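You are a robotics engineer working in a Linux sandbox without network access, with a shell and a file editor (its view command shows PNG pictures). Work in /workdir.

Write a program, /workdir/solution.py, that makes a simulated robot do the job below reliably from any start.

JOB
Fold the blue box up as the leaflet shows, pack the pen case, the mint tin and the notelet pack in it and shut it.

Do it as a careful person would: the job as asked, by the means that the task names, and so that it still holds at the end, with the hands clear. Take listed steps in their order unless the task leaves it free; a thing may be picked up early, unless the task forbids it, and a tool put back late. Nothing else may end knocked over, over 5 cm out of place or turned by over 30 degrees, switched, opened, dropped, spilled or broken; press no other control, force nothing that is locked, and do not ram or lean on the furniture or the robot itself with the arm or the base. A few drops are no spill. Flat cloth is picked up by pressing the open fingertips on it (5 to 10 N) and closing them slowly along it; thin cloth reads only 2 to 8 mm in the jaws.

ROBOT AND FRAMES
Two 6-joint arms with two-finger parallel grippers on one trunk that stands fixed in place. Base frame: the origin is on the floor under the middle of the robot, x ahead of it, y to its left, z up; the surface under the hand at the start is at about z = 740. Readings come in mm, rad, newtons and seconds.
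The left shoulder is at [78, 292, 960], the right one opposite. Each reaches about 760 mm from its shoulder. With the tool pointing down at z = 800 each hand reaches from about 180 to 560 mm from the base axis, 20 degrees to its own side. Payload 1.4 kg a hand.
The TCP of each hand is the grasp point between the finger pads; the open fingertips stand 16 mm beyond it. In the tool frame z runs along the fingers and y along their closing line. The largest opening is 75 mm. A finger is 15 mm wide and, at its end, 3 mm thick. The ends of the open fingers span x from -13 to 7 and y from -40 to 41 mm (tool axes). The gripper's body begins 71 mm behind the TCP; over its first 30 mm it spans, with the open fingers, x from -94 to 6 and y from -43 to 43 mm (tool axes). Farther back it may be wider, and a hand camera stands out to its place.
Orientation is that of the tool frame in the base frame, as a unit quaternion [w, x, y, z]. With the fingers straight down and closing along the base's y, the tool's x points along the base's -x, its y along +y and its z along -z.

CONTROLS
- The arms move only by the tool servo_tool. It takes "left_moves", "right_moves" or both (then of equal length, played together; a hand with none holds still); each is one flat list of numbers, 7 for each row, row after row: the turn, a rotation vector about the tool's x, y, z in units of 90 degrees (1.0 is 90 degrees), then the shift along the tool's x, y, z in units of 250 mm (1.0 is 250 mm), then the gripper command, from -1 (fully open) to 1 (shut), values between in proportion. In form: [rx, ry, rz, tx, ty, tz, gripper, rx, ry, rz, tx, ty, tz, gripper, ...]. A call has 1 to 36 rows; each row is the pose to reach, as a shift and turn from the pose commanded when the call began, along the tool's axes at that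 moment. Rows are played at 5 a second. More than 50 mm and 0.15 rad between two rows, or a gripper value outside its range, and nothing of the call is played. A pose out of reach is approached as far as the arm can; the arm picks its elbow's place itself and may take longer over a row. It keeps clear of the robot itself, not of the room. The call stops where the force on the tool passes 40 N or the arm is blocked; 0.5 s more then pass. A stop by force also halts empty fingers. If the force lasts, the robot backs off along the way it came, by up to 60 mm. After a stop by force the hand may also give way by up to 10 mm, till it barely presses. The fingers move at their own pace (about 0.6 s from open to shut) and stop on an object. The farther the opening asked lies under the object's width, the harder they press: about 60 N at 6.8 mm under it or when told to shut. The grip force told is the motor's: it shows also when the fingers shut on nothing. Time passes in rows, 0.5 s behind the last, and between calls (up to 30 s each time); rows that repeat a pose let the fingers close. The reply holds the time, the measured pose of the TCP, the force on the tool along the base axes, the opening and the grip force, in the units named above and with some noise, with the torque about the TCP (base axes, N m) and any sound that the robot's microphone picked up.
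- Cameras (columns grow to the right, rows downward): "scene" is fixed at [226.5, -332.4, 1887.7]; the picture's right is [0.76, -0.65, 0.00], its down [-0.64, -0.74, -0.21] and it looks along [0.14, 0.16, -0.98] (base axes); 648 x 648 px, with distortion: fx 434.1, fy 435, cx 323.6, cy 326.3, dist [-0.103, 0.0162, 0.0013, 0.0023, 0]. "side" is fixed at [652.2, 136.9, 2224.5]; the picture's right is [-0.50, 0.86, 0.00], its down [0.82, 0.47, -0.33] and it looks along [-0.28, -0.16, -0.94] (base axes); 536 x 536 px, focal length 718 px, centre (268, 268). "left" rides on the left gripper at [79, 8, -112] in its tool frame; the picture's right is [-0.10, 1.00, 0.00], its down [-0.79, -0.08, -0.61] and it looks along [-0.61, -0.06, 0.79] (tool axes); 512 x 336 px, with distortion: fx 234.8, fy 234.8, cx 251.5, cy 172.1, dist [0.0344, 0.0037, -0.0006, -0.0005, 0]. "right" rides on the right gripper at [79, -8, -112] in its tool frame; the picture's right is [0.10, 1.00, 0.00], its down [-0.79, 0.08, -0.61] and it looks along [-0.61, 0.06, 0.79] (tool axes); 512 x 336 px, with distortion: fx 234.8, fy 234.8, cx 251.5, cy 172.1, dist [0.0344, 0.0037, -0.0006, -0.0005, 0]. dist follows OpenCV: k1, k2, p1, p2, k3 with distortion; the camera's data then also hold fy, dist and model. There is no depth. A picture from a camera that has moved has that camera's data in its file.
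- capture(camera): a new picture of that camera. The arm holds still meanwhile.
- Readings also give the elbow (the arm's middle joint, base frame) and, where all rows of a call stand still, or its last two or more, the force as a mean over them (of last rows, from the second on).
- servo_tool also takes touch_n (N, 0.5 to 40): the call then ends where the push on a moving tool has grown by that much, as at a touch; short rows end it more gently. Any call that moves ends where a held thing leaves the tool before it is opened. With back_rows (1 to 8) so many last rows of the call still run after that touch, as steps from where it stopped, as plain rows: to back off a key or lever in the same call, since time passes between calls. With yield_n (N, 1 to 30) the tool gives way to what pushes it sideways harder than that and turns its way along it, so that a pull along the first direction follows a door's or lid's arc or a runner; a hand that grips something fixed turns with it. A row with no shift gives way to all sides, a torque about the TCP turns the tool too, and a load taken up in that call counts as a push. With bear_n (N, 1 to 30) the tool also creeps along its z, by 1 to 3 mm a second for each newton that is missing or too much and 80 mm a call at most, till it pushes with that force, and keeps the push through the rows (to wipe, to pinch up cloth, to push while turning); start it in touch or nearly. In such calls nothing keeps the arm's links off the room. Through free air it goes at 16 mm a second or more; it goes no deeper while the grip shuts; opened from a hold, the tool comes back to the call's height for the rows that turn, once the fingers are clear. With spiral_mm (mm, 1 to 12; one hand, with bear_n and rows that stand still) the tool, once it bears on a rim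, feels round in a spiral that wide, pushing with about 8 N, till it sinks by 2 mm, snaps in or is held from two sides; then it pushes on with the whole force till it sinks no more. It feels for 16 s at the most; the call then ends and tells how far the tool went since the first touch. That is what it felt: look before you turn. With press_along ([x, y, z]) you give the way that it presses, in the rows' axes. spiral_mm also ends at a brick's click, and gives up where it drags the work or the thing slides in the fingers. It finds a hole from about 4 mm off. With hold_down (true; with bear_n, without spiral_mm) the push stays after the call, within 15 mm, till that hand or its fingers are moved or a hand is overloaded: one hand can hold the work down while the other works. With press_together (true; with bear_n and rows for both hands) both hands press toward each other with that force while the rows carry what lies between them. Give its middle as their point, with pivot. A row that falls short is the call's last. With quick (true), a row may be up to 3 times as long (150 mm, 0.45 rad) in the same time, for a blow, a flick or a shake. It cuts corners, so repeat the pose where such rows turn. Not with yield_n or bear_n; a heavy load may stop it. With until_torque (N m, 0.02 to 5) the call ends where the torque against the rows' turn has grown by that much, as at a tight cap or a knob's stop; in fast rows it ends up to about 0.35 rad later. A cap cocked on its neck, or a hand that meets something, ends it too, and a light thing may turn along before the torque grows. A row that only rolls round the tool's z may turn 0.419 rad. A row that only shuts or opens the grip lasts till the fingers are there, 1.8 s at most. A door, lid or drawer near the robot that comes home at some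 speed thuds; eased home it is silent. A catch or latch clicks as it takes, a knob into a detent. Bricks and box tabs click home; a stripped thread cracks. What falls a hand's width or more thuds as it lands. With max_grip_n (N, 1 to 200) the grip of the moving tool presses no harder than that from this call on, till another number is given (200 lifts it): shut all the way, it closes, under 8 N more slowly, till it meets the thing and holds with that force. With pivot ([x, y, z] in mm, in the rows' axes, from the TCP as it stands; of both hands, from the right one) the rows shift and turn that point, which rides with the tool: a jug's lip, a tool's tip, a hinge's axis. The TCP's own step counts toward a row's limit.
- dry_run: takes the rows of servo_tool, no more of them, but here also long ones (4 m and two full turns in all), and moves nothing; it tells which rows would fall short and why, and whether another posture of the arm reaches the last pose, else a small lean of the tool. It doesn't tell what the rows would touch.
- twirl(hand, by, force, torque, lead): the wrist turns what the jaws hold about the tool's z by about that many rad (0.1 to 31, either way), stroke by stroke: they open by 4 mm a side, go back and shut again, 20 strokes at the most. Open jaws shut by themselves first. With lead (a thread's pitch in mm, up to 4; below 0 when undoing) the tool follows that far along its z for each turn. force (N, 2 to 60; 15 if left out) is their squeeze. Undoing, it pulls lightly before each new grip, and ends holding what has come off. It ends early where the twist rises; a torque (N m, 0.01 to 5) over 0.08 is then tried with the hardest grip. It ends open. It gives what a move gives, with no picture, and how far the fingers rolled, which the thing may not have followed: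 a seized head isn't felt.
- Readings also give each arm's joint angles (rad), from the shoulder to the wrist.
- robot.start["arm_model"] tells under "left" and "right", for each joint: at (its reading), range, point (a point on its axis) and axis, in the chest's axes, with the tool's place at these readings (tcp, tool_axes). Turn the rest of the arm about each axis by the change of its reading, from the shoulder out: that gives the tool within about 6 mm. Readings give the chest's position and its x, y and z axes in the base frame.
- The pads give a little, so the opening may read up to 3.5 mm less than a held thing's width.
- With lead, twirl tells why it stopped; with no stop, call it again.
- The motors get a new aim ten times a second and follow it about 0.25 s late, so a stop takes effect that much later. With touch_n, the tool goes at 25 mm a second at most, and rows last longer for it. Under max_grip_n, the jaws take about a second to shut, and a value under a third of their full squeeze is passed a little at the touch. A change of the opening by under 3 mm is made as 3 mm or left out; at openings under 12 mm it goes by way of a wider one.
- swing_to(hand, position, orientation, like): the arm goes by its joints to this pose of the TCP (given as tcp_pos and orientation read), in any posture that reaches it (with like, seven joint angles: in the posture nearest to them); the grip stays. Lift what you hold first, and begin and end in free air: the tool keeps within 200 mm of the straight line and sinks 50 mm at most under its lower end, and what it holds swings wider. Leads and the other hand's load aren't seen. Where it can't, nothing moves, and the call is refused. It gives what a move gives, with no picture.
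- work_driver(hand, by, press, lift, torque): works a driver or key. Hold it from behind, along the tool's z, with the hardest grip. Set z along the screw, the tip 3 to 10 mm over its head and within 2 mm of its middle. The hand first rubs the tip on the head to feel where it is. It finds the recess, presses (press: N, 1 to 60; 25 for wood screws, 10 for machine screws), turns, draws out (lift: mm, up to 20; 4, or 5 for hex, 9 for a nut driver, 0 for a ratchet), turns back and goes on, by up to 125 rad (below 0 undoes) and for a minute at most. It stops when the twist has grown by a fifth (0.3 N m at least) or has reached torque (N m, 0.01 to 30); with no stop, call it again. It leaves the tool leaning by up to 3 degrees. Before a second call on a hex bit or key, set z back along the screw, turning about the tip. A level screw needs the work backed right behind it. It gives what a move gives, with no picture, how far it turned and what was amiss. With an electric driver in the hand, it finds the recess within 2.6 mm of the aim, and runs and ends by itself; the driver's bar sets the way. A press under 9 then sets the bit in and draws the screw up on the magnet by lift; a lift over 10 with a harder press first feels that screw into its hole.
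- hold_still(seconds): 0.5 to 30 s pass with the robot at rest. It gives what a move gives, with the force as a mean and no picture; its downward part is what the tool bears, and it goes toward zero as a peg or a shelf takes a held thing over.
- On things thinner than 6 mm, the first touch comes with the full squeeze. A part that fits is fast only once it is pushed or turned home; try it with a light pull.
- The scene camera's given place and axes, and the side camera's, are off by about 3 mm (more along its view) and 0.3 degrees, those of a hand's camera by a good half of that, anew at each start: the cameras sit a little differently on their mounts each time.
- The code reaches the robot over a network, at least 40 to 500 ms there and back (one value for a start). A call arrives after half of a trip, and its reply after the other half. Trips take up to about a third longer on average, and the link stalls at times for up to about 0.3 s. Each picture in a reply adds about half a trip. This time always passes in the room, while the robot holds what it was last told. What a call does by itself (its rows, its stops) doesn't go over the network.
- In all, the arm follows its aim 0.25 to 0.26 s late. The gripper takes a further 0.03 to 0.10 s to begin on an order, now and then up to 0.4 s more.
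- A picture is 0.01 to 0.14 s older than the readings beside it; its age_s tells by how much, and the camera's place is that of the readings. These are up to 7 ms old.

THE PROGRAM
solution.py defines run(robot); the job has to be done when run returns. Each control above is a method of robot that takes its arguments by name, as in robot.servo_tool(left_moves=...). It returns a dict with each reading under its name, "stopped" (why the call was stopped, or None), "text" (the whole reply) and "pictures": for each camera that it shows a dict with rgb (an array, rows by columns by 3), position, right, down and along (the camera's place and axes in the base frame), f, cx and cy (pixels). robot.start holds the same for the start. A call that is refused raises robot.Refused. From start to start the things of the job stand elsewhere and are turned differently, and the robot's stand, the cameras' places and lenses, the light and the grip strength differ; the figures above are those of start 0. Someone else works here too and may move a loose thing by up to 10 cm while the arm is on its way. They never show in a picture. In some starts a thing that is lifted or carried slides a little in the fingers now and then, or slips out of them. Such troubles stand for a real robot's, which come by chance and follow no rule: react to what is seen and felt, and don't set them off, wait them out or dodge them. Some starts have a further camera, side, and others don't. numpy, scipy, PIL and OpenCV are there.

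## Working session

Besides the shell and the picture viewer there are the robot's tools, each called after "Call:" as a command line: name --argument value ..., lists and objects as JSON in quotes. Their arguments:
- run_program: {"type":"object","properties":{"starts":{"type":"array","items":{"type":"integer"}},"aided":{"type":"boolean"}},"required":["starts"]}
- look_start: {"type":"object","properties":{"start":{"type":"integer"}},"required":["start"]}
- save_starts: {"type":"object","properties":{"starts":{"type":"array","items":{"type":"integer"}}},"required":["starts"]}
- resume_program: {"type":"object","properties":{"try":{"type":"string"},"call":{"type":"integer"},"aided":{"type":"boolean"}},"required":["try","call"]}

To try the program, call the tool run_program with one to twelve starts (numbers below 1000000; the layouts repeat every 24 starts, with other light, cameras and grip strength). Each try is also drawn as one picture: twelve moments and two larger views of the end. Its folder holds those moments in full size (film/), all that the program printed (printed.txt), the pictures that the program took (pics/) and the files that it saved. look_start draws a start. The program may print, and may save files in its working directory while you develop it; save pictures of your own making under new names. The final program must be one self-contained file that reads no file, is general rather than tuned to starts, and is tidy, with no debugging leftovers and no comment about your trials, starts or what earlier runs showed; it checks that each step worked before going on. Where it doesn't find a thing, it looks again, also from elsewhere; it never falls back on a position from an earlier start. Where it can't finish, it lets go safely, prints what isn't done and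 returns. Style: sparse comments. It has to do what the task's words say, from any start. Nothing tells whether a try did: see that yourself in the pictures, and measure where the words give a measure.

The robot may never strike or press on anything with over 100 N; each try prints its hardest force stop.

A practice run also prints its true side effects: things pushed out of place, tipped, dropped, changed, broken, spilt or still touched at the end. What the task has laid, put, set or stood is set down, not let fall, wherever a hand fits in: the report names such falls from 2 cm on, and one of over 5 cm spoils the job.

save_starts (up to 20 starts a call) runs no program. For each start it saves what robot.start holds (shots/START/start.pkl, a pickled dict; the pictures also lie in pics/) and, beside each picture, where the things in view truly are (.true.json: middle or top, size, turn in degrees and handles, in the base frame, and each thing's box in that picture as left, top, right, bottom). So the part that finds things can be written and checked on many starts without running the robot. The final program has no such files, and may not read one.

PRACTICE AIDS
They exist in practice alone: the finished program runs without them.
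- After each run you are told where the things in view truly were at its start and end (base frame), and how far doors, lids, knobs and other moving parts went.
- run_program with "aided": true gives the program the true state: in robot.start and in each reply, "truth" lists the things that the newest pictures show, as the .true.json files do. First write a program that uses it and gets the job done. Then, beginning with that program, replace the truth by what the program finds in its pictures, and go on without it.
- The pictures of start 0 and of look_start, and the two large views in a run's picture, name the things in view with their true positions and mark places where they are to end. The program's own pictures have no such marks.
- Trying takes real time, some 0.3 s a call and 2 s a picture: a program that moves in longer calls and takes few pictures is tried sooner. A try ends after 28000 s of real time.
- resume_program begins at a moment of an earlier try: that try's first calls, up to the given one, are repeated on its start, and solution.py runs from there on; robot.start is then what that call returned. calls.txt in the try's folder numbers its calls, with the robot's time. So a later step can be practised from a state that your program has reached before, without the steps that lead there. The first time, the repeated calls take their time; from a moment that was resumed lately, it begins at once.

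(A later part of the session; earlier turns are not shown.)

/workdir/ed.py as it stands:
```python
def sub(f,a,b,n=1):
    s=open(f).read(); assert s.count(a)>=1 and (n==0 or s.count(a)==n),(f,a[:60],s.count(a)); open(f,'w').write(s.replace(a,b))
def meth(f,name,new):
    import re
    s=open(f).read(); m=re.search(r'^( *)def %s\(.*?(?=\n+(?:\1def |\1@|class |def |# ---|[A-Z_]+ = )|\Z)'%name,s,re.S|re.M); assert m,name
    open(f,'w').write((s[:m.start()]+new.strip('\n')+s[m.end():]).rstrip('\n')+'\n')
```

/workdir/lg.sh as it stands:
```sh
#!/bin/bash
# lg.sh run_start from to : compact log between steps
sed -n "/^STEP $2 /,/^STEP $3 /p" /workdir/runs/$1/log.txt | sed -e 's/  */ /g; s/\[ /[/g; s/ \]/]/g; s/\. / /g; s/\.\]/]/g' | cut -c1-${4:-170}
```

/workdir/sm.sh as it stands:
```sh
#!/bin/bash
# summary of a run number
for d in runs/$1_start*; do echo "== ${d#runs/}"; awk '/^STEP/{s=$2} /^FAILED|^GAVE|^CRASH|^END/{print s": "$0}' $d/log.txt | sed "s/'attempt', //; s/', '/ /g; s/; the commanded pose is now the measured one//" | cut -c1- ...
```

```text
truly, at the end (base frame, mm): blue box middle [374.0, 6.0, 741.0], turned 176.0 degrees; pen case middle [549.0, -340.0, 750.0], turned 39.0 degrees; blue box inside top [374.0, 4.0, 743.0], turned 176.0 degrees; mint tin middle [559.0, 254.0, 750.0], turned 76.0 degrees; notelet pack middle [484.0, 395.0, 749.0], turned -180.0 degrees; blue box inner wall middle [379.0, 79.0, 768.0], turned to 54.3 degrees (shut 90.0, open 0.0); blue box front wall middle [380.0, 97.0, 766.0], turned to 90.5 degrees (shut 90.0, open 0.0); blue box wall top middle [380.0, 94.0, 789.0], turned to 97.7 degrees (shut 90.0, open 0.0); blue box right front ear middle [313.0, 98.0, 765.0], turned to 90.0 degrees (shut 90.0, open 0.0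); blue box back wall middle [367.0, -110.0, 742.0], turned to 0.0 degrees (shut 90.0, open 0.0); blue box right back ear middle [300.0, -79.0, 765.0], turned to 88.1 degrees (shut 90.0, open 0.0); blue box left front ear middle [447.0, 90.0, 765.0], turned to 90.0 degrees (shut 90.0, open 0.0); blue box left back ear middle [438.0, -88.0, 765.0], turned to 87.3 degrees (shut 90.0, open 0.0); blue box right side middle [278.0, 12.0, 766.0], turned to 90.1 degrees (shut 90.0, open 0.0); blue box left side middle [471.0, 0.0, 766.0], turned to 90.1 degrees (shut 90.0, open 0.0); blue box lid middle [360.0, -220.0, 742.0], turned to -0.0 degrees (shut 90.0, open 0.0)
truly, parts that move: blue box right back ear turns from 90 (shut) to 0 (open) degrees: 0 at the start, -14.4 to 150 on the way, 88.1 at the end; blue box right lid wing turns from 90 (shut) to 0 (open) degrees: 0 at the start, 0 to 0.6 on the way, 0.5 at the end; blue box back wall turns from 90 (shut) to 0 (open) degrees: -0 at the start, -0.6 to 0.4 on the way, 0 at the end; blue box lid turns from 90 (shut) to 0 (open) degrees: 0 at the start, -0.3 to 0.1 on the way, -0 at the end; blue box right side turns from 90 (shut) to 0 (open) degrees: 0 at the start, 0 to 142.8 on the way, 90.1 at the end; blue box lid flap turns from 90 (shut) to 0 (open) degrees: 0 at the start, 0 to 0 on the way, 0 at the end; blue box left back ear turns from 90 (shut) to 0 (open) degrees: 0 at the start, -23.9 to 148.8 on the way, 87.3 at the end; blue box left lid wing turns from 90 (shut) to 0 (open) degrees: 0 at the start, 0 to 0.1 on the way, 0.1 at the end

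start 26: the program ran to its end; ended at 633 s after 358 calls; force stops 4, the hardest at 40 N; side effects: welcome is still touched; welcome front is still touched; welcome inner is still touched; picture: runs/063_start26/film.png
truly, at the start (base frame, mm): blue box middle [400.0, 22.0, 741.0], turned -169.0 degrees; pen case middle [241.0, -396.0, 750.0], turned -67.0 degrees; blue box inside top [401.0, 20.0, 743.0], turned -169.0 degrees; mint tin middle [248.0, 429.0, 750.0], turned 47.0 degrees; notelet pack middle [367.0, 356.0, 749.0], turned -66.0 degrees; blue box right front ear middle [260.0, 115.0, 741.0], turned to -0.0 degrees (shut 90.0, open 0.0); blue box inner wall middle [369.0, 189.0, 741.0], turned to 0.0 degrees (shut 90.0, open 0.0); blue box wall top middle [374.0, 163.0, 741.0], turned to -0.0 degrees (shut 90.0, open 0.0); blue box lid flap middle [461.0, -305.0, 741.0], turned to 0.0 degrees (shut 90.0, open 0.0); blue box front wall middle [379.0, 136.0, 741.0], turned to -0.0 degrees (shut 90.0, open 0.0); blue box right side middle [282.0, 0.0, 741.0], turned to 0.0 degrees (shut 90.0, open 0.0); blue box right lid wing middle [333.0, -224.0, 741.0], turned to 0.0 degrees (shut 90.0, open 0.0); blue box left front ear middle [497.0, 159.0, 741.0], turned to -0.0 degrees (shut 90.0, open 0.0); blue box lid middle [442.0, -201.0, 741.0], turned to 0.0 degrees (shut 90.0, open 0.0); blue box left side middle [519.0, 44.0, 741.0], turned to 0.0 degrees (shut 90.0, open 0.0); blue box left lid wing middle [551.0, -183.0, 741.0], turned to 0.0 degrees (shut 90.0, open 0.0)
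truly, at the end (base frame, mm): blue box middle [371.0, -6.0, 741.0], turned 178.0 degrees; pen case middle [344.0, -422.0, 750.0], turned -1.0 degrees; blue box inside top [371.0, -7.0, 743.0], turned 178.0 degrees; mint tin middle [266.0, 403.0, 750.0], turned 91.0 degrees; notelet pack middle [367.0, 356.0, 749.0], turned -66.0 degrees; blue box inner wall middle [373.0, 67.0, 768.0], turned to 51.4 degrees (shut 90.0, open 0.0); blue box front wall middle [374.0, 86.0, 766.0], turned to 90.5 degrees (shut 90.0, open 0.0); blue box wall top middle [374.0, 82.0, 789.0], turned to 97.8 degrees (shut 90.0, open 0.0); blue box right front ear middle [307.0, 84.0, 765.0], turned to 91.9 degrees (shut 90.0, open 0.0); blue box back wall middle [367.0, -121.0, 742.0], turned to 0.1 degrees (shut 90.0, open 0.0); blue box right back ear middle [298.0, -92.0, 765.0], turned to 87.7 degrees (shut 90.0, open 0.0); blue box left front ear middle [441.0, 79.0, 765.0], turned to 91.9 degrees (shut 90.0, open 0.0); blue box left back ear middle [437.0, -97.0, 765.0], turned to 87.1 degrees (shut 90.0, open 0.0); blue box right side middle [275.0, -2.0, 766.0], turned to 90.4 degrees (shut 90.0, open 0.0); blue box left side middle [467.0, -9.0, 766.0], turned to 90.4 degrees (shut 90.0, open 0.0); blue box lid middle [363.0, -232.0, 742.0], turned to -0.1 degrees (shut 90.0, open 0.0)
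truly, parts that move: blue box right front ear turns from 90 (shut) to 0 (open) degrees: -0 at the start, -13.5 to 149.6 on the way, 91.9 at the end; blue box inner wall turns from 90 (shut) to 0 (open) degrees: 0 at the start, 0 to 51.4 on the way, 51.4 at the end; blue box wall top turns from 90 (shut) to 0 (open) degrees: -0 at the start, -0 to 97.8 on the way, 97.8 at the end; blue box lid flap turns from 90 (shut) to 0 (open) degrees: 0 at the start, 0 to 0 on the way, 0 at the end; blue box front wall turns from 90 (shut) to 0 (open) degrees: -0 at the start, -0.3 to 90.6 on the way, 90.5 at the end; blue box right side turns from 90 (shut) to 0 (open) degrees: 0 at the start, 0 to 142.5 on the way, 90.4 at the end; blue box right lid wing turns from 90 (shut) to 0 (open) degrees: 0 at the start, 0 to 0.9 on the way, 0.7 at the end; blue box left front ear turns from 90 (shut) to 0 (open) degrees: -0 at the start, -23.8 to 149.7 on the way, 91.9 at the end

start 27: the program ran to its end; ended at 945 s after 574 calls; force stops 4, the hardest at 40 N; side effects: none; picture: runs/063_start27/film.png
truly, at the start (base frame, mm): blue box middle [390.0, -7.0, 741.0], turned -148.0 degrees; pen case middle [391.0, -467.0, 750.0], turned 2.0 degrees; blue box inside top [390.0, -8.0, 743.0], turned -148.0 degrees; mint tin middle [556.0, 240.0, 750.0], turned 49.0 degrees; notelet pack middle [567.0, 367.0, 749.0], turned -87.0 degrees; blue box wall top middle [313.0, 114.0, 741.0], turned to -0.0 degrees (shut 90.0, open 0.0); blue box inner wall middle [298.0, 137.0, 741.0], turned to 0.0 degrees (shut 90.0, open 0.0); blue box front wall middle [327.0, 91.0, 741.0], turned to -0.0 degrees (shut 90.0, open 0.0); blue box right side middle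 [288.0, -72.0, 741.0], turned to 0.0 degrees (shut 90.0, open 0.0); blue box right back ear middle [350.0, -169.0, 741.0], turned to 0.0 degrees (shut 90.0, open 0.0); blue box left front ear middle [428.0, 157.0, 741.0], turned to -0.0 degrees (shut 90.0, open 0.0); blue box right front ear middle [225.0, 28.0, 741.0], turned to -0.0 degrees (shut 90.0, open 0.0); blue box back wall middle [452.0, -104.0, 741.0], turned to -0.0 degrees (shut 90.0, open 0.0); blue box right lid wing middle [419.0, -260.0, 741.0], turned to 0.0 degrees (shut 90.0, open 0.0); blue box left side middle [491.0, 58.0, 741.0], turned to 0.0 degrees (shut 90.0, open 0.0); blue box lid middle [511.0, -198.0, 741.0], turned to 0.0 degrees (shut 90.0, open 0.0)
truly, at the end (base frame, mm): blue box middle [389.0, 117.0, 741.0], turned -180.0 degrees; pen case middle [391.0, 70.0, 753.0], turned -1.0 degrees; blue box inside top [389.0, 115.0, 743.0], turned -180.0 degrees; mint tin middle [430.0, 143.0, 753.0], turned 89.0 degrees; notelet pack middle [346.0, 135.0, 752.0], turned 92.0 degrees; blue box right front ear middle [321.0, 205.0, 766.0], turned to 89.6 degrees (shut 90.0, open 0.0); blue box wall top middle [389.0, 205.0, 790.0], turned to 86.5 degrees (shut 90.0, open 0.0); blue box front wall middle [389.0, 208.0, 766.0], turned to 89.4 degrees (shut 90.0, open 0.0); blue box inner wall middle [389.0, 201.0, 766.0], turned to 92.6 degrees (shut 90.0, open 0.0); blue box lid flap middle [389.0, 197.0, 764.0], turned to 85.9 degrees (shut 90.0, open 0.0); blue box right side middle [292.0, 116.0, 766.0], turned to 89.5 degrees (shut 90.0, open 0.0); blue box right lid wing middle [296.0, 112.0, 768.0], turned to 88.1 degrees (shut 90.0, open 0.0); blue box left front ear middle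 [456.0, 205.0, 766.0], turned to 89.6 degrees (shut 90.0, open 0.0); blue box lid middle [389.0, 110.0, 787.0], turned to 93.9 degrees (shut 90.0, open 0.0); blue box right back ear middle [319.0, 28.0, 766.0], turned to 89.4 degrees (shut 90.0, open 0.0); blue box left lid wing middle [481.0, 113.0, 768.0], turned to 89.2 degrees (shut 90.0, open 0.0)
truly, parts that move: blue box wall top turns from 90 (shut) to 0 (open) degrees: -0 at the start, -0 to 98 on the way, 86.5 at the end; blue box inner wall turns from 90 (shut) to 0 (open) degrees: 0 at the start, -0.5 to 109.5 on the way, 92.6 at the end; blue box front wall turns from 90 (shut) to 0 (open) degrees: -0 at the start, -0.6 to 90.6 on the way, 89.4 at the end; blue box right side turns from 90 (shut) to 0 (open) degrees: 0 at the start, 0 to 142.9 on the way, 89.5 at the end; blue box right back ear turns from 90 (shut) to 0 (open) degrees: 0 at the start, -14.7 to 149.4 on the way, 89.4 at the end; blue box left front ear turns from 90 (shut) to 0 (open) degrees: -0 at the start, -24.1 to 148.8 on the way, 89.6 at the end; blue box right front ear turns from 90 (shut) to 0 (open) degrees: -0 at the start, -14.4 to 149.8 on the way, 89.6 at the end; blue box back wall turns from 90 (shut) to 0 (open) degrees: -0 at the start, -2 to 90.5 on the way, 87.9 at the end

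start 28: the program ran to its end; ended at 611 s after 323 calls; force stops 0; side effects: welcome is still touched; welcome front is still touched; welcome inner is still touched; picture: runs/063_start28/film.png
truly, at the start (base frame, mm): blue box middle [423.0, -95.0, 741.0], turned 155.0 degrees; pen case middle [474.0, -534.0, 750.0], turned -158.0 degrees; blue box inside top [423.0, -97.0, 743.0], turned 155.0 degrees; mint tin middle [572.0, 274.0, 750.0], turned -122.0 degrees; notelet pack middle [457.0, 200.0, 749.0], turned 160.0 degrees; blue box right front ear middle [364.0, 62.0, 741.0], turned to -0.0 degrees (shut 90.0, open 0.0); blue box right side middle [314.0, -44.0, 741.0], turned to 0.0 degrees (shut 90.0, open 0.0); blue box right back ear middle [265.0, -149.0, 741.0], turned to 0.0 degrees (shut 90.0, open 0.0); blue box back wall middle [374.0, -200.0, 741.0], turned to -0.0 degrees (shut 90.0, open 0.0); blue box right lid wing middle [226.0, -256.0, 741.0], turned to 0.0 degrees (shut 90.0, open 0.0); blue box lid middle [327.0, -300.0, 741.0], turned to 0.0 degrees (shut 90.0, open 0.0); blue box front wall middle [472.0, 9.0, 741.0], turned to -0.0 degrees (shut 90.0, open 0.0); blue box wall top middle [484.0, 34.0, 741.0], turned to -0.0 degrees (shut 90.0, open 0.0); blue box inner wall middle [495.0, 59.0, 741.0], turned to 0.0 degrees (shut 90.0, open 0.0); blue box left back ear middle [483.0, -251.0, 741.0], turned to 0.0 degrees (shut 90.0, open 0.0); blue box left side middle [533.0, -147.0, 741.0], turned to 0.0 degrees (shut 90.0, open 0.0)
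truly, at the end (base frame, mm): blue box middle [402.0, 8.0, 741.0], turned 176.0 degrees; pen case middle [474.0, -534.0, 750.0], turned -158.0 degrees; blue box inside top [402.0, 6.0, 743.0], turned 176.0 degrees; mint tin middle [572.0, 274.0, 750.0], turned -122.0 degrees; notelet pack middle [469.0, 321.0, 749.0], turned 180.0 degrees; blue box wall top middle [407.0, 95.0, 789.0], turned to 98.1 degrees (shut 90.0, open 0.0); blue box inner wall middle [406.0, 75.0, 772.0], turned to 35.4 degrees (shut 90.0, open 0.0); blue box front wall middle [408.0, 99.0, 766.0], turned to 90.6 degrees (shut 90.0, open 0.0); blue box back wall middle [395.0, -108.0, 742.0], turned to 0.0 degrees (shut 90.0, open 0.0); blue box right front ear middle [340.0, 99.0, 765.0], turned to 91.7 degrees (shut 90.0, open 0.0); blue box right back ear middle [327.0, -77.0, 765.0], turned to 88.4 degrees (shut 90.0, open 0.0); blue box left front ear middle [474.0, 91.0, 765.0], turned to 91.7 degrees (shut 90.0, open 0.0); blue box left back ear middle [466.0, -85.0, 765.0], turned to 88.2 degrees (shut 90.0, open 0.0); blue box right side middle [306.0, 14.0, 766.0], turned to 90.3 degrees (shut 90.0, open 0.0); blue box left side middle [498.0, 2.0, 766.0], turned to 90.3 degrees (shut 90.0, open 0.0); blue box lid middle [388.0, -218.0, 742.0], turned to -0.1 degrees (shut 90.0, open 0.0)
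truly, parts that move: blue box right front ear turns from 90 (shut) to 0 (open) degrees: -0 at the start, -22 to 149.2 on the way, 91.7 at the end; blue box right side turns from 90 (shut) to 0 (open) degrees: 0 at the start, 0 to 144 on the way, 90.3 at the end; blue box right back ear turns from 90 (shut) to 0 (open) degrees: 0 at the start, -22 to 149.7 on the way, 88.4 at the end; blue box back wall turns from 90 (shut) to 0 (open) degrees: -0 at the start, -0.7 to 0.3 on the way, 0 at the end; blue box right lid wing turns from 90 (shut) to 0 (open) degrees: 0 at the start, 0 to 0.3 on the way, 0.2 at the end; blue box lid turns from 90 (shut) to 0 (open) degrees: 0 at the start, -0.2 to 0.2 on the way, -0.1 at the end; blue box front wall turns from 90 (shut) to 0 (open) degrees: -0 at the start, -0.2 to 90.6 on the way, 90.6 at the end; blue box wall top turns from 90 (shut) to 0 (open) degrees: -0 at the start, -0 to 99.5 on the way, 98.1 at the end

start 30: the program ran to its end; ended at 571 s after 301 calls; force stops 1, the hardest at 40 N; side effects: welcome is still touched; welcome front is still touched; welcome inner is still touched; picture: runs/063_start30/film.png
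truly, at the start (base frame, mm): blue box middle [394.0, 24.0, 741.0], turned 161.0 degrees; pen case middle [469.0, -428.0, 750.0], turned -168.0 degrees; blue box inside top [393.0, 23.0, 743.0], turned 161.0 degrees; mint tin middle [255.0, 281.0, 750.0], turned -18.0 degrees; notelet pack middle [546.0, 353.0, 749.0], turned -132.0 degrees; blue box inner wall middle [449.0, 185.0, 741.0], turned to 0.0 degrees (shut 90.0, open 0.0); blue box right front ear middle [318.0, 175.0, 741.0], turned to -0.0 degrees (shut 90.0, open 0.0); blue box wall top middle [441.0, 159.0, 741.0], turned to -0.0 degrees (shut 90.0, open 0.0); blue box front wall middle [432.0, 134.0, 741.0], turned to -0.0 degrees (shut 90.0, open 0.0); blue box right side middle [280.0, 64.0, 741.0], turned to 0.0 degrees (shut 90.0, open 0.0); blue box left front ear middle [546.0, 96.0, 741.0], turned to -0.0 degrees (shut 90.0, open 0.0); blue box lid flap middle [285.0, -290.0, 741.0], turned to 0.0 degrees (shut 90.0, open 0.0); blue box left side middle [508.0, -15.0, 741.0], turned to 0.0 degrees (shut 90.0, open 0.0); blue box lid middle [319.0, -190.0, 741.0], turned to 0.0 degrees (shut 90.0, open 0.0); blue box left lid wing middle [423.0, -229.0, 741.0], turned to 0.0 degrees (shut 90.0, open 0.0); blue box right back ear middle [242.0, -45.0, 741.0], turned to 0.0 degrees (shut 90.0, open 0.0)
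truly, at the end (base frame, mm): blue box middle [374.0, 19.0, 741.0], turned 175.0 degrees; pen case middle [469.0, -428.0, 750.0], turned -168.0 degrees; blue box inside top [373.0, 17.0, 743.0], turned 175.0 degrees; mint tin middle [258.0, 316.0, 750.0], turned -90.0 degrees; notelet pack middle [546.0, 353.0, 749.0], turned -132.0 degrees; blue box inner wall middle [380.0, 90.0, 769.0], turned to 50.3 degrees (shut 90.0, open 0.0); blue box wall top middle [381.0, 106.0, 789.0], turned to 97.0 degrees (shut 90.0, open 0.0); blue box front wall middle [381.0, 110.0, 766.0], turned to 90.4 degrees (shut 90.0, open 0.0); blue box right front ear middle [314.0, 112.0, 766.0], turned to 89.9 degrees (shut 90.0, open 0.0); blue box back wall middle [364.0, -97.0, 741.0], turned to 0.0 degrees (shut 90.0, open 0.0); blue box right back ear middle [297.0, -64.0, 765.0], turned to 88.6 degrees (shut 90.0, open 0.0); blue box left front ear middle [448.0, 101.0, 766.0], turned to 89.9 degrees (shut 90.0, open 0.0); blue box left back ear middle [435.0, -76.0, 765.0], turned to 88.0 degrees (shut 90.0, open 0.0); blue box right side middle [277.0, 27.0, 766.0], turned to 90.0 degrees (shut 90.0, open 0.0); blue box left side middle [470.0, 11.0, 766.0], turned to 90.0 degrees (shut 90.0, open 0.0); blue box lid middle [354.0, -207.0, 741.0], turned to -0.0 degrees (shut 90.0, open 0.0)
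truly, parts that move: blue box inner wall turns from 90 (shut) to 0 (open) degrees: 0 at the start, 0 to 50.4 on the way, 50.3 at the end; blue box right front ear turns from 90 (shut) to 0 (open) degrees: -0 at the start, -16.4 to 149.8 on the way, 89.9 at the end; blue box wall top turns from 90 (shut) to 0 (open) degrees: -0 at the start, -0 to 97 on the way, 97 at the end; blue box front wall turns from 90 (shut) to 0 (open) degrees: -0 at the start, -0.1 to 90.5 on the way, 90.4 at the end; blue box right side turns from 90 (shut) to 0 (open) degrees: 0 at the start, 0 to 143.5 on the way, 90 at the end; blue box left front ear turns from 90 (shut) to 0 (open) degrees: -0 at the start, -22.9 to 149 on the way, 89.9 at the end; blue box lid flap turns from 90 (shut) to 0 (open) degrees: 0 at the start, 0 to 0 on the way, 0 at the end; blue box left side turns from 90 (shut) to 0 (open) degrees: 0 at the start, 0 to 145.9 on the way, 90 at the end

start 39: the program ran to its end; ended at 599 s after 334 calls; force stops 0; side effects: welcome is still touched; welcome front is still touched; welcome inner is still touched; picture: runs/063_start39/film.png
truly, at the start (base frame, mm): blue box middle [481.0, 164.0, 741.0], turned 148.0 degrees; pen case middle [481.0, -278.0, 750.0], turned -156.0 degrees; blue box inside top [480.0, 163.0, 743.0], turned 148.0 degrees; mint tin middle [681.0, 423.0, 750.0], turned 132.0 degrees; notelet pack middle [459.0, 441.0, 749.0], turned -1.0 degrees; blue box right lid wing middle [266.0, 27.0, 741.0], turned to 0.0 degrees (shut 90.0, open 0.0); blue box lid middle [362.0, -28.0, 741.0], turned to -0.0 degrees (shut 90.0, open 0.0); blue box right back ear middle [318.0, 129.0, 741.0], turned to 0.0 degrees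 (shut 90.0, open 0.0); blue box lid flap middle [307.0, -119.0, 741.0], turned to 0.0 degrees (shut 90.0, open 0.0); blue box back wall middle [420.0, 66.0, 741.0], turned to -0.0 degrees (shut 90.0, open 0.0); blue box right side middle [379.0, 228.0, 741.0], turned to 0.0 degrees (shut 90.0, open 0.0); blue box left lid wing middle [455.0, -89.0, 741.0], turned to 0.0 degrees (shut 90.0, open 0.0); blue box right front ear middle [441.0, 327.0, 741.0], turned to -0.0 degrees (shut 90.0, open 0.0); blue box left back ear middle [523.0, 3.0, 741.0], turned to 0.0 degrees (shut 90.0, open 0.0); blue box front wall middle [542.0, 263.0, 741.0], turned to -0.0 degrees (shut 90.0, open 0.0); blue box wall top middle [557.0, 286.0, 741.0], turned to -0.0 degrees (shut 90.0, open 0.0)
truly, at the end (base frame, mm): blue box middle [405.0, 18.0, 741.0], turned 171.0 degrees; pen case middle [503.0, -376.0, 750.0], turned -150.0 degrees; blue box inside top [405.0, 16.0, 743.0], turned 171.0 degrees; mint tin middle [568.0, 445.0, 750.0], turned -128.0 degrees; notelet pack middle [459.0, 441.0, 749.0], turned -1.0 degrees; blue box wall top middle [418.0, 104.0, 789.0], turned to 98.2 degrees (shut 90.0, open 0.0); blue box inner wall middle [415.0, 85.0, 771.0], turned to 38.7 degrees (shut 90.0, open 0.0); blue box front wall middle [418.0, 108.0, 766.0], turned to 90.6 degrees (shut 90.0, open 0.0); blue box back wall middle [388.0, -97.0, 741.0], turned to 0.0 degrees (shut 90.0, open 0.0); blue box right front ear middle [351.0, 114.0, 765.0], turned to 92.4 degrees (shut 90.0, open 0.0); blue box right back ear middle [323.0, -60.0, 765.0], turned to 88.4 degrees (shut 90.0, open 0.0); blue box left front ear middle [484.0, 94.0, 765.0], turned to 92.4 degrees (shut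 90.0, open 0.0); blue box left back ear middle [460.0, -81.0, 765.0], turned to 87.3 degrees (shut 90.0, open 0.0); blue box right side middle [310.0, 32.0, 766.0], turned to 90.5 degrees (shut 90.0, open 0.0); blue box left side middle [500.0, 3.0, 766.0], turned to 90.5 degrees (shut 90.0, open 0.0); blue box lid middle [371.0, -206.0, 741.0], turned to -0.0 degrees (shut 90.0, open 0.0)
truly, parts that move: blue box right lid wing turns from 90 (shut) to 0 (open) degrees: 0 at the start, 0 to 0 on the way, -0 at the end; blue box lid turns from 90 (shut) to 0 (open) degrees: -0 at the start, -0.5 to 0.2 on the way, -0 at the end; blue box right back ear turns from 90 (shut) to 0 (open) degrees: 0 at the start, -16.4 to 149.9 on the way, 88.4 at the end; blue box lid flap turns from 90 (shut) to 0 (open) degrees: 0 at the start, 0 to 0 on the way, 0 at the end; blue box back wall turns from 90 (shut) to 0 (open) degrees: -0 at the start, -0.5 to 1 on the way, 0 at the end; blue box right side turns from 90 (shut) to 0 (open) degrees: 0 at the start, 0 to 143.3 on the way, 90.5 at the end; blue box left lid wing turns from 90 (shut) to 0 (open) degrees: 0 at the start, 0 to 0.1 on the way, 0.1 at the end; blue box right front ear turns from 90 (shut) to 0 (open) degrees: -0 at the start, -16 to 149.9 on the way, 92.4 at the end

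start 43: the program ran to its end; ended at 663 s after 340 calls; force stops 1, the hardest at 40 N; side effects: welcome front is still touched; welcome inner is still touched; picture: runs/063_start43/film.png
truly, at the start (base frame, mm): blue box middle [343.0, -84.0, 741.0], turned 173.0 degrees; pen case middle [283.0, -526.0, 750.0], turned 29.0 degrees; blue box inside top [343.0, -86.0, 743.0], turned 173.0 degrees; mint tin middle [402.0, 199.0, 750.0], turned 169.0 degrees; notelet pack middle [232.0, 238.0, 749.0], turned 29.0 degrees; blue box back wall middle [328.0, -199.0, 741.0], turned to -0.0 degrees (shut 90.0, open 0.0); blue box inner wall middle [365.0, 84.0, 741.0], turned to 0.0 degrees (shut 90.0, open 0.0); blue box wall top middle [362.0, 58.0, 741.0], turned to -0.0 degrees (shut 90.0, open 0.0); blue box front wall middle [358.0, 31.0, 741.0], turned to -0.0 degrees (shut 90.0, open 0.0); blue box lid middle [314.0, -309.0, 741.0], turned to 0.0 degrees (shut 90.0, open 0.0); blue box right front ear middle [239.0, 48.0, 741.0], turned to -0.0 degrees (shut 90.0, open 0.0); blue box left back ear middle [447.0, -214.0, 741.0], turned to 0.0 degrees (shut 90.0, open 0.0); blue box right back ear middle [209.0, -183.0, 741.0], turned to 0.0 degrees (shut 90.0, open 0.0); blue box left lid wing middle [423.0, -326.0, 741.0], turned to 0.0 degrees (shut 90.0, open 0.0); blue box right lid wing middle [203.0, -297.0, 741.0], turned to 0.0 degrees (shut 90.0, open 0.0); blue box left front ear middle [478.0, 16.0, 741.0], turned to -0.0 degrees (shut 90.0, open 0.0)
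truly, at the end (base frame, mm): blue box middle [395.0, -3.0, 741.0], turned 178.0 degrees; pen case middle [283.0, -526.0, 750.0], turned 29.0 degrees; blue box inside top [395.0, -5.0, 743.0], turned 178.0 degrees; mint tin middle [411.0, 319.0, 750.0], turned 180.0 degrees; notelet pack middle [264.0, 338.0, 749.0], turned -89.0 degrees; blue box wall top middle [398.0, 85.0, 789.0], turned to 98.2 degrees (shut 90.0, open 0.0); blue box inner wall middle [397.0, 66.0, 770.0], turned to 41.8 degrees (shut 90.0, open 0.0); blue box front wall middle [398.0, 88.0, 766.0], turned to 90.6 degrees (shut 90.0, open 0.0); blue box back wall middle [390.0, -119.0, 741.0], turned to 0.0 degrees (shut 90.0, open 0.0); blue box right front ear middle [331.0, 87.0, 765.0], turned to 92.1 degrees (shut 90.0, open 0.0); blue box right back ear middle [322.0, -89.0, 765.0], turned to 87.8 degrees (shut 90.0, open 0.0); blue box left front ear middle [465.0, 82.0, 765.0], turned to 92.0 degrees (shut 90.0, open 0.0); blue box left back ear middle [460.0, -94.0, 765.0], turned to 88.5 degrees (shut 90.0, open 0.0); blue box right side middle [298.0, 1.0, 766.0], turned to 90.5 degrees (shut 90.0, open 0.0); blue box left side middle [491.0, -7.0, 766.0], turned to 90.5 degrees (shut 90.0, open 0.0); blue box lid middle [386.0, -229.0, 741.0], turned to -0.0 degrees (shut 90.0, open 0.0)
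truly, parts that move: blue box back wall turns from 90 (shut) to 0 (open) degrees: -0 at the start, -0.5 to 0.3 on the way, 0 at the end; blue box inner wall turns from 90 (shut) to 0 (open) degrees: 0 at the start, 0 to 41.8 on the way, 41.8 at the end; blue box wall top turns from 90 (shut) to 0 (open) degrees: -0 at the start, -0 to 104.9 on the way, 98.2 at the end; blue box front wall turns from 90 (shut) to 0 (open) degrees: -0 at the start, -1.1 to 90.6 on the way, 90.6 at the end; blue box lid turns from 90 (shut) to 0 (open) degrees: 0 at the start, -0.1 to 0.2 on the way, -0 at the end; blue box right front ear turns from 90 (shut) to 0 (open) degrees: -0 at the start, -14.2 to 149.8 on the way, 92.1 at the end; blue box left back ear turns from 90 (shut) to 0 (open) degrees: 0 at the start, -23.9 to 150 on the way, 88.5 at the end; blue box right back ear turns from 90 (shut) to 0 (open) degrees: 0 at the start, -14.5 to 148.9 on the way, 87.8 at the end
```

```bash
cd /workdir; tail -14 runs/063_start24/log.txt | cut -c1-170; ./sm.sh 063 150 | grep -v CRASH | sed 's/ (the readings are from after the stop)//; s/the force on the tool passed its limit at//'
```

```text
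        ^^^^^^^^^^^^^^^^^^^^^^^^^^^^^^^^^^^^^^^^^^^^^^^^^^^^^^^^^^^^^^^^^^^^^^^^^^^^^^^^^^^^^^^^^^^^^^^^^^^^^^^^^^
        (8, 0, 28, 2 - 8j))], step=5, swing=5, rest=1)
        ^^^^^^^^^^^^^^^^^^^^^^^^^^^^^^^^^^^^^^^^^^^^^^
  File "solution.py", line 598, in go
    self.move({hand: aims}, **options)
    ~~~~~~~~~^^^^^^^^^^^^^^^^^^^^^^^^^
  File "solution.py", line 1489, in move
    Job.move(s,paths,**k)
    ~~~~~~~~^^^^^^^^^^^^^
  File "solution.py", line 587, in move
    self.move({hand: [aim] for hand, aim in meant.items()}, step, swing)
    ~~~~~~~~~^^^^^^^^^^^^^^^^^^^^^^^^^^^^^^^^^^^^^^^^^^^^^^^^^^^^^^^^^^^
TypeError: Dev.move() takes 2 positional arguments but 4 were given

== 063_start24
== 063_start25
3: FAILED 46 the fingers do not hold it ['make_room pick pinch check_grip']
== 063_start26
== 063_start27
23: END ok 572 t 920 real 1984
END ok 572 t 920 real 1984
== 063_start28
== 063_start30
== 063_start32
== 063_start34
5: FAILED 162 its edge does not come up ['fold_side lift_side']
5: FAILED 260 its edge does not come up ['fold_side lift_side']
5: FAILED 358 its edge does not come up ['fold_side lift_side']
23: END ok 855 t 1244 real 2360
END ok 855 t 1244 real 2360
== 063_start36
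5: FAILED 82 no hand reaches it ['fold_side lift_side choose']
== 063_start39
5: FAILED 82 no hand reaches it ['fold_side lift_side choose']
== 063_start43
== 063_start68
6: FAILED 217 its edge does not come up ['fold_side lift_side']
6: FAILED 326 its edge does not come up ['fold_side lift_side']
```

```bash
cd /workdir && python3 - <<'E'
from ed import *
sub('p3.py',"for hand, aim in meant.items()}, step, swing)","for hand, aim in meant.items()}, step=step, swing=swing)")
E
./lg.sh 063_start34 0 1 | tail -1; ./lg.sh 063_start34 5 6 120 | sed 's/; the comm.*//' | head -32; echo ...; ./lg.sh 063_start34 5 6 120 | sed 's/; the comm.*//' | sed -n '/FAILED 358/,$p' | head -12
```

```text
STEP 1 find the things call 37 t 68 real 124
STEP 5 fold a side up call 74 t 120 real 233
 look 0.86 78 [387 162.7 181.7] s+~2
 80 hook r at [76.7 -9.9 14.1] lag [-0.8 0.1 1.1] F [-1 -1 2] w 74.5 0
 !! 81 ['stopped in row 3 (right hand): the force on the tool passed its limit at 40 N (the readings are from after the 
 82 hook r at [118.4 -5.6 43.1] lag [1.9 -0.9 -1.8] F [0 -1 -3] w 74.5 0
 look 0.88 88 [387.7 163.5 181.8] s+~0
 90 hook r at [76.2 -8.9 14.8] lag [-1.3 1.1 1.8] F [-1 0 3] w 74.5 0
 !! 91 ["right hand out of reach, approached as far as the arm can: row 7 (row 7: the arm would meet the robot's body; s
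 91 hook r at [83.8 -10.5 1.1] lag [6.3 -0.5 -0.9] F [-1 -2 26] w 74.2 0
 92 hook r at [88.6 -10.4 -0.5] lag [11.1 -0.4 -2.5] F [1 -1 27] w 62.6 7
 !! 93 ['stopped in row 6 (right hand): the force on the tool passed its limit at 40 N (the readings are from after the 
 94 hook r at [118.1 -7.7 48.6] lag [0.9 -1.4 -3.2] F [2 -2 -1] w 34.3 0
 look 0.87 100 [382.5 163.1 182] s+~5
 102 hook r at [75.2 -9.1 15.7] lag [-2.3 0.9 2.7] F [2 0 3] w 74.9 0
 !! 103 ["right hand out of reach, approached as far as the arm can: row 6 (row 6: the arm would meet the robot's body; 
 !! 104 ["right hand out of reach, approached as far as the arm can: row 1 (row 1: the arm would meet the robot's body; 
 105 hook r at [150.1 -26.6 19.2] lag [29.7 -22.1 -22.6] F [0 -1 -2] w 74.9 0
 look 0.89 111 [382.3 164.7 182.1]
 113 hook r at [76.6 -7.8 15] lag [-0.9 2.2 2] F [0 -1 1] w 74.9 0
 !! 114 ["right hand out of reach, approached as far as the arm can: row 6 (row 6: the arm would meet the robot's body; 
 !! 115 ["right hand out of reach, approached as far as the arm can: row 1 (row 1: the arm would meet the robot's body; 
 116 hook r at [151.7 -28 22.1] lag [32.6 -24.7 -20.1] F [-1 0 -3] w 74.9 0
 look 0.88 122 [380.9 164.9 182]
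 124 hook r at [76.1 -8.3 14.1] lag [-1.4 1.7 1.1] F [-1 0 2] w 74.9 0
 !! 125 ["right hand out of reach, approached as far as the arm can: row 6 (row 6: the arm would meet the robot's body; 
 !! 126 ["right hand out of reach, approached as far as the arm can: row 1 (row 1: the arm would meet the robot's body; 
 127 hook r at [146.9 -23.5 23.5] lag [28.1 -20.2 -19.2] F [-1 -1 -3] w 74.9 0
 look 0.88 133 [380.8 165 182.1]
 135 hook r at [75 -9 15.3] lag [-2.5 1 2.3] F [2 -2 3] w 74.9 0
 !! 136 ["right hand out of reach, approached as far as the arm can: row 6 (row 6: the arm would meet the robot's body; 
 !! 137 ["right hand out of reach, approached as far as the arm can: row 1 (row 1: the arm would meet the robot's body; 
 138 hook r at [146.8 -25.3 23.3] lag [27.5 -21.8 -19.4] F [0 -1 -2] w 74.9 0
...
FAILED 358 its edge does not come up ['fold_side', 'lift_side']
 look 0.97 368 [372.3 171.1 182.3] s+~10
 look 0.96 372 [374.3 171.4 182] s+~7
 374 hook r at [-77.1 -9.4 15.9] lag [0.4 0.6 2.9] F [3 0 1] w 74.9 0
 375 hook r at [-71.1 -8 -5.8] lag [6.4 2 -7.8] F [0 0 26] w 74.5 0
 376 hook r at [-74.8 -7.9 -7.1] lag [2.7 2.1 -9.1] F [-5 1 25] w 61.6 13
 !! 377 ['stopped in row 7 (right hand): the arm was blocked (hand on something outside)
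 378 hook r at [-82.7 -1.5 34.7] lag [9.2 -2.6 -11.3] F [1 0 -2] w 0.0 24
 look 0.96 384 [374.1 172 182.1] s-~3
 386 hook r at [-77.4 -10.4 13.3] lag [0.1 -0.4 0.3] F [7 -2 1] w 74.9 0
 387 hook r at [-70.7 -8.7 -5.8] lag [6.8 1.3 -7.8] F [0 1 25] w 74.5 0
 388 hook r at [-74.2 -8.4 -6.9] lag [3.3 1.6 -8.9] F [-2 -1 24] w 62.6 14
```

```bash
cd /workdir && ./lg.sh 063_start68 0 1 | tail -1; ./lg.sh 063_start68 6 7 120 | sed 's/; the comm.*//' | head -32; echo ...; ./lg.sh 063_start68 6 7 120 | sed 's/; the comm.*//' | sed -n '/FAILED 326/,$p' | head -12
```

```text
STEP 1 find the things call 37 t 64 real 128
STEP 6 fold the other side up call 130 t 211 real 446
 look 0.96 134 [373.9 -4.5 172.3] s-~87
 136 hook l at [76.3 -9.1 14.8] lag [-1.2 0.9 1.8] F [1 -1 2] w 73.4 0
 !! 137 ["left hand out of reach, approached as far as the arm can: row 6 (row 6: the arm would meet the robot's body; s
 !! 138 ["left hand out of reach, approached as far as the arm can: row 1 (row 1: the arm would meet the robot's body; s
 139 hook l at [140.4 -30.1 8] lag [23.8 -24.1 -36.2] F [-3 2 -3] w 73.4 0
 look 0.97 145 [372.5 -0.1 172.6]
 147 hook l at [76.5 -7.2 15.5] lag [-1 2.8 2.5] F [0 0 1] w 73.4 0
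 !! 148 ["left hand out of reach, approached as far as the arm can: row 6 (row 6: the arm would meet the robot's body; s
 !! 149 ["left hand out of reach, approached as far as the arm can: row 1 (row 1: the arm would meet the robot's body; s
 150 hook l at [141.6 -32.4 8.6] lag [24 -26.4 -35.1] F [-1 0 -3] w 73.4 0
 look 0.97 156 [370.3 4.1 172.4]
 158 hook l at [75.5 -10.4 15.7] lag [-2 -0.4 2.7] F [-1 -1 1] w 73.4 0
 !! 159 ["left hand out of reach, approached as far as the arm can: row 5 (row 5: the arm would meet the robot's body; s
 !! 160 ["left hand out of reach, approached as far as the arm can: row 1 (row 1: the arm would meet the robot's body; s
 161 hook l at [136.4 -29.4 13.4] lag [20.9 -23.5 -31.5] F [0 1 -3] w 73.4 0
 look 0.96 167 [370 4.4 172.3]
 169 hook l at [75.8 -10.1 14.7] lag [-1.7 -0.1 1.7] F [1 -1 2] w 73.4 0
 !! 170 ["left hand out of reach, approached as far as the arm can: row 5 (row 5: the arm would meet the robot's body; s
 !! 171 ["left hand out of reach, approached as far as the arm can: row 1 (row 1: the arm would meet the robot's body; s
 172 hook l at [137.6 -26.6 11.7] lag [21.5 -22.2 -33.3] F [2 -2 -1] w 73.4 0
 look 0.96 178 [368.8 5.2 172.3] s+~3
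 180 hook l at [74.7 -8.3 18] lag [-2.8 1.7 5] F [-1 0 2] w 73.4 0
 !! 181 ["left hand out of reach, approached as far as the arm can: row 5 (row 5: the arm would meet the robot's body; s
 182 hook l at [133 -23.6 18.8] lag [15.9 -18.7 -27] F [0 -1 -1] w 73.4 0
 look 0.96 188 [369.3 5 172.3]
 190 hook l at [75.1 -7.7 13.5] lag [-2.4 2.3 0.5] F [0 1 1] w 73.4 0
 !! 191 ["left hand out of reach, approached as far as the arm can: row 5 (row 5: the arm would meet the robot's body; s
 !! 192 ["left hand out of reach, approached as far as the arm can: row 1 (row 1: the arm would meet the robot's body; s
 193 hook l at [135.4 -26.2 17] lag [18.7 -20.8 -27.9] F [-2 1 -1] w 73.4 0
 look 0.97 199 [369 5.8 172.4]
 201 hook l at [76.6 -9.2 15.8] lag [-0.9 0.8 2.8] F [-1 0 1] w 73.4 0
...
FAILED 326 its edge does not come up ['fold_side', 'lift_side']
 look 0.98 336 [363.6 12.2 171.7] s+~7
 look 0.92 339 [364.8 11.5 171.5] s+~-0
 341 straddle r at [-99.3 53.9 26.6] lag [-2.8 -1.1 3.1] F [3 2 1] w 55.9 0
 342 straddle r at [-96.2 55.2 16.8] lag [0.3 0.2 1.3] F [-1 0 1] w 55.9 0
 343 pinch r at [-96.3 53.9 16.8] lag [0.2 -1.1 1.3] F [-1 -2 1] w 2.1 53
 344 drag r at [-112.4 72.5 16.4] lag [2.9 -0.5 0.9] F [2 1 1] w 2.1 53
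 look 0.89 348 [377 -5.9 171.4]
 look 0.95 351 [376.8 -4.9 171.6]
 353 hook r at [75.8 -21.2 16.8] lag [-1.7 -1.2 3.8] F [0 0 2] w 74.5 0
 354 hook r at [80.7 -12.3 -3.8] lag [3.2 7.7 -5.8] F [-1 -1 29] w 74.3 0
 !! 355 ['stopped in row 3 (right hand): the force on the tool passed its limit at 40 N (the readings are from after the
```

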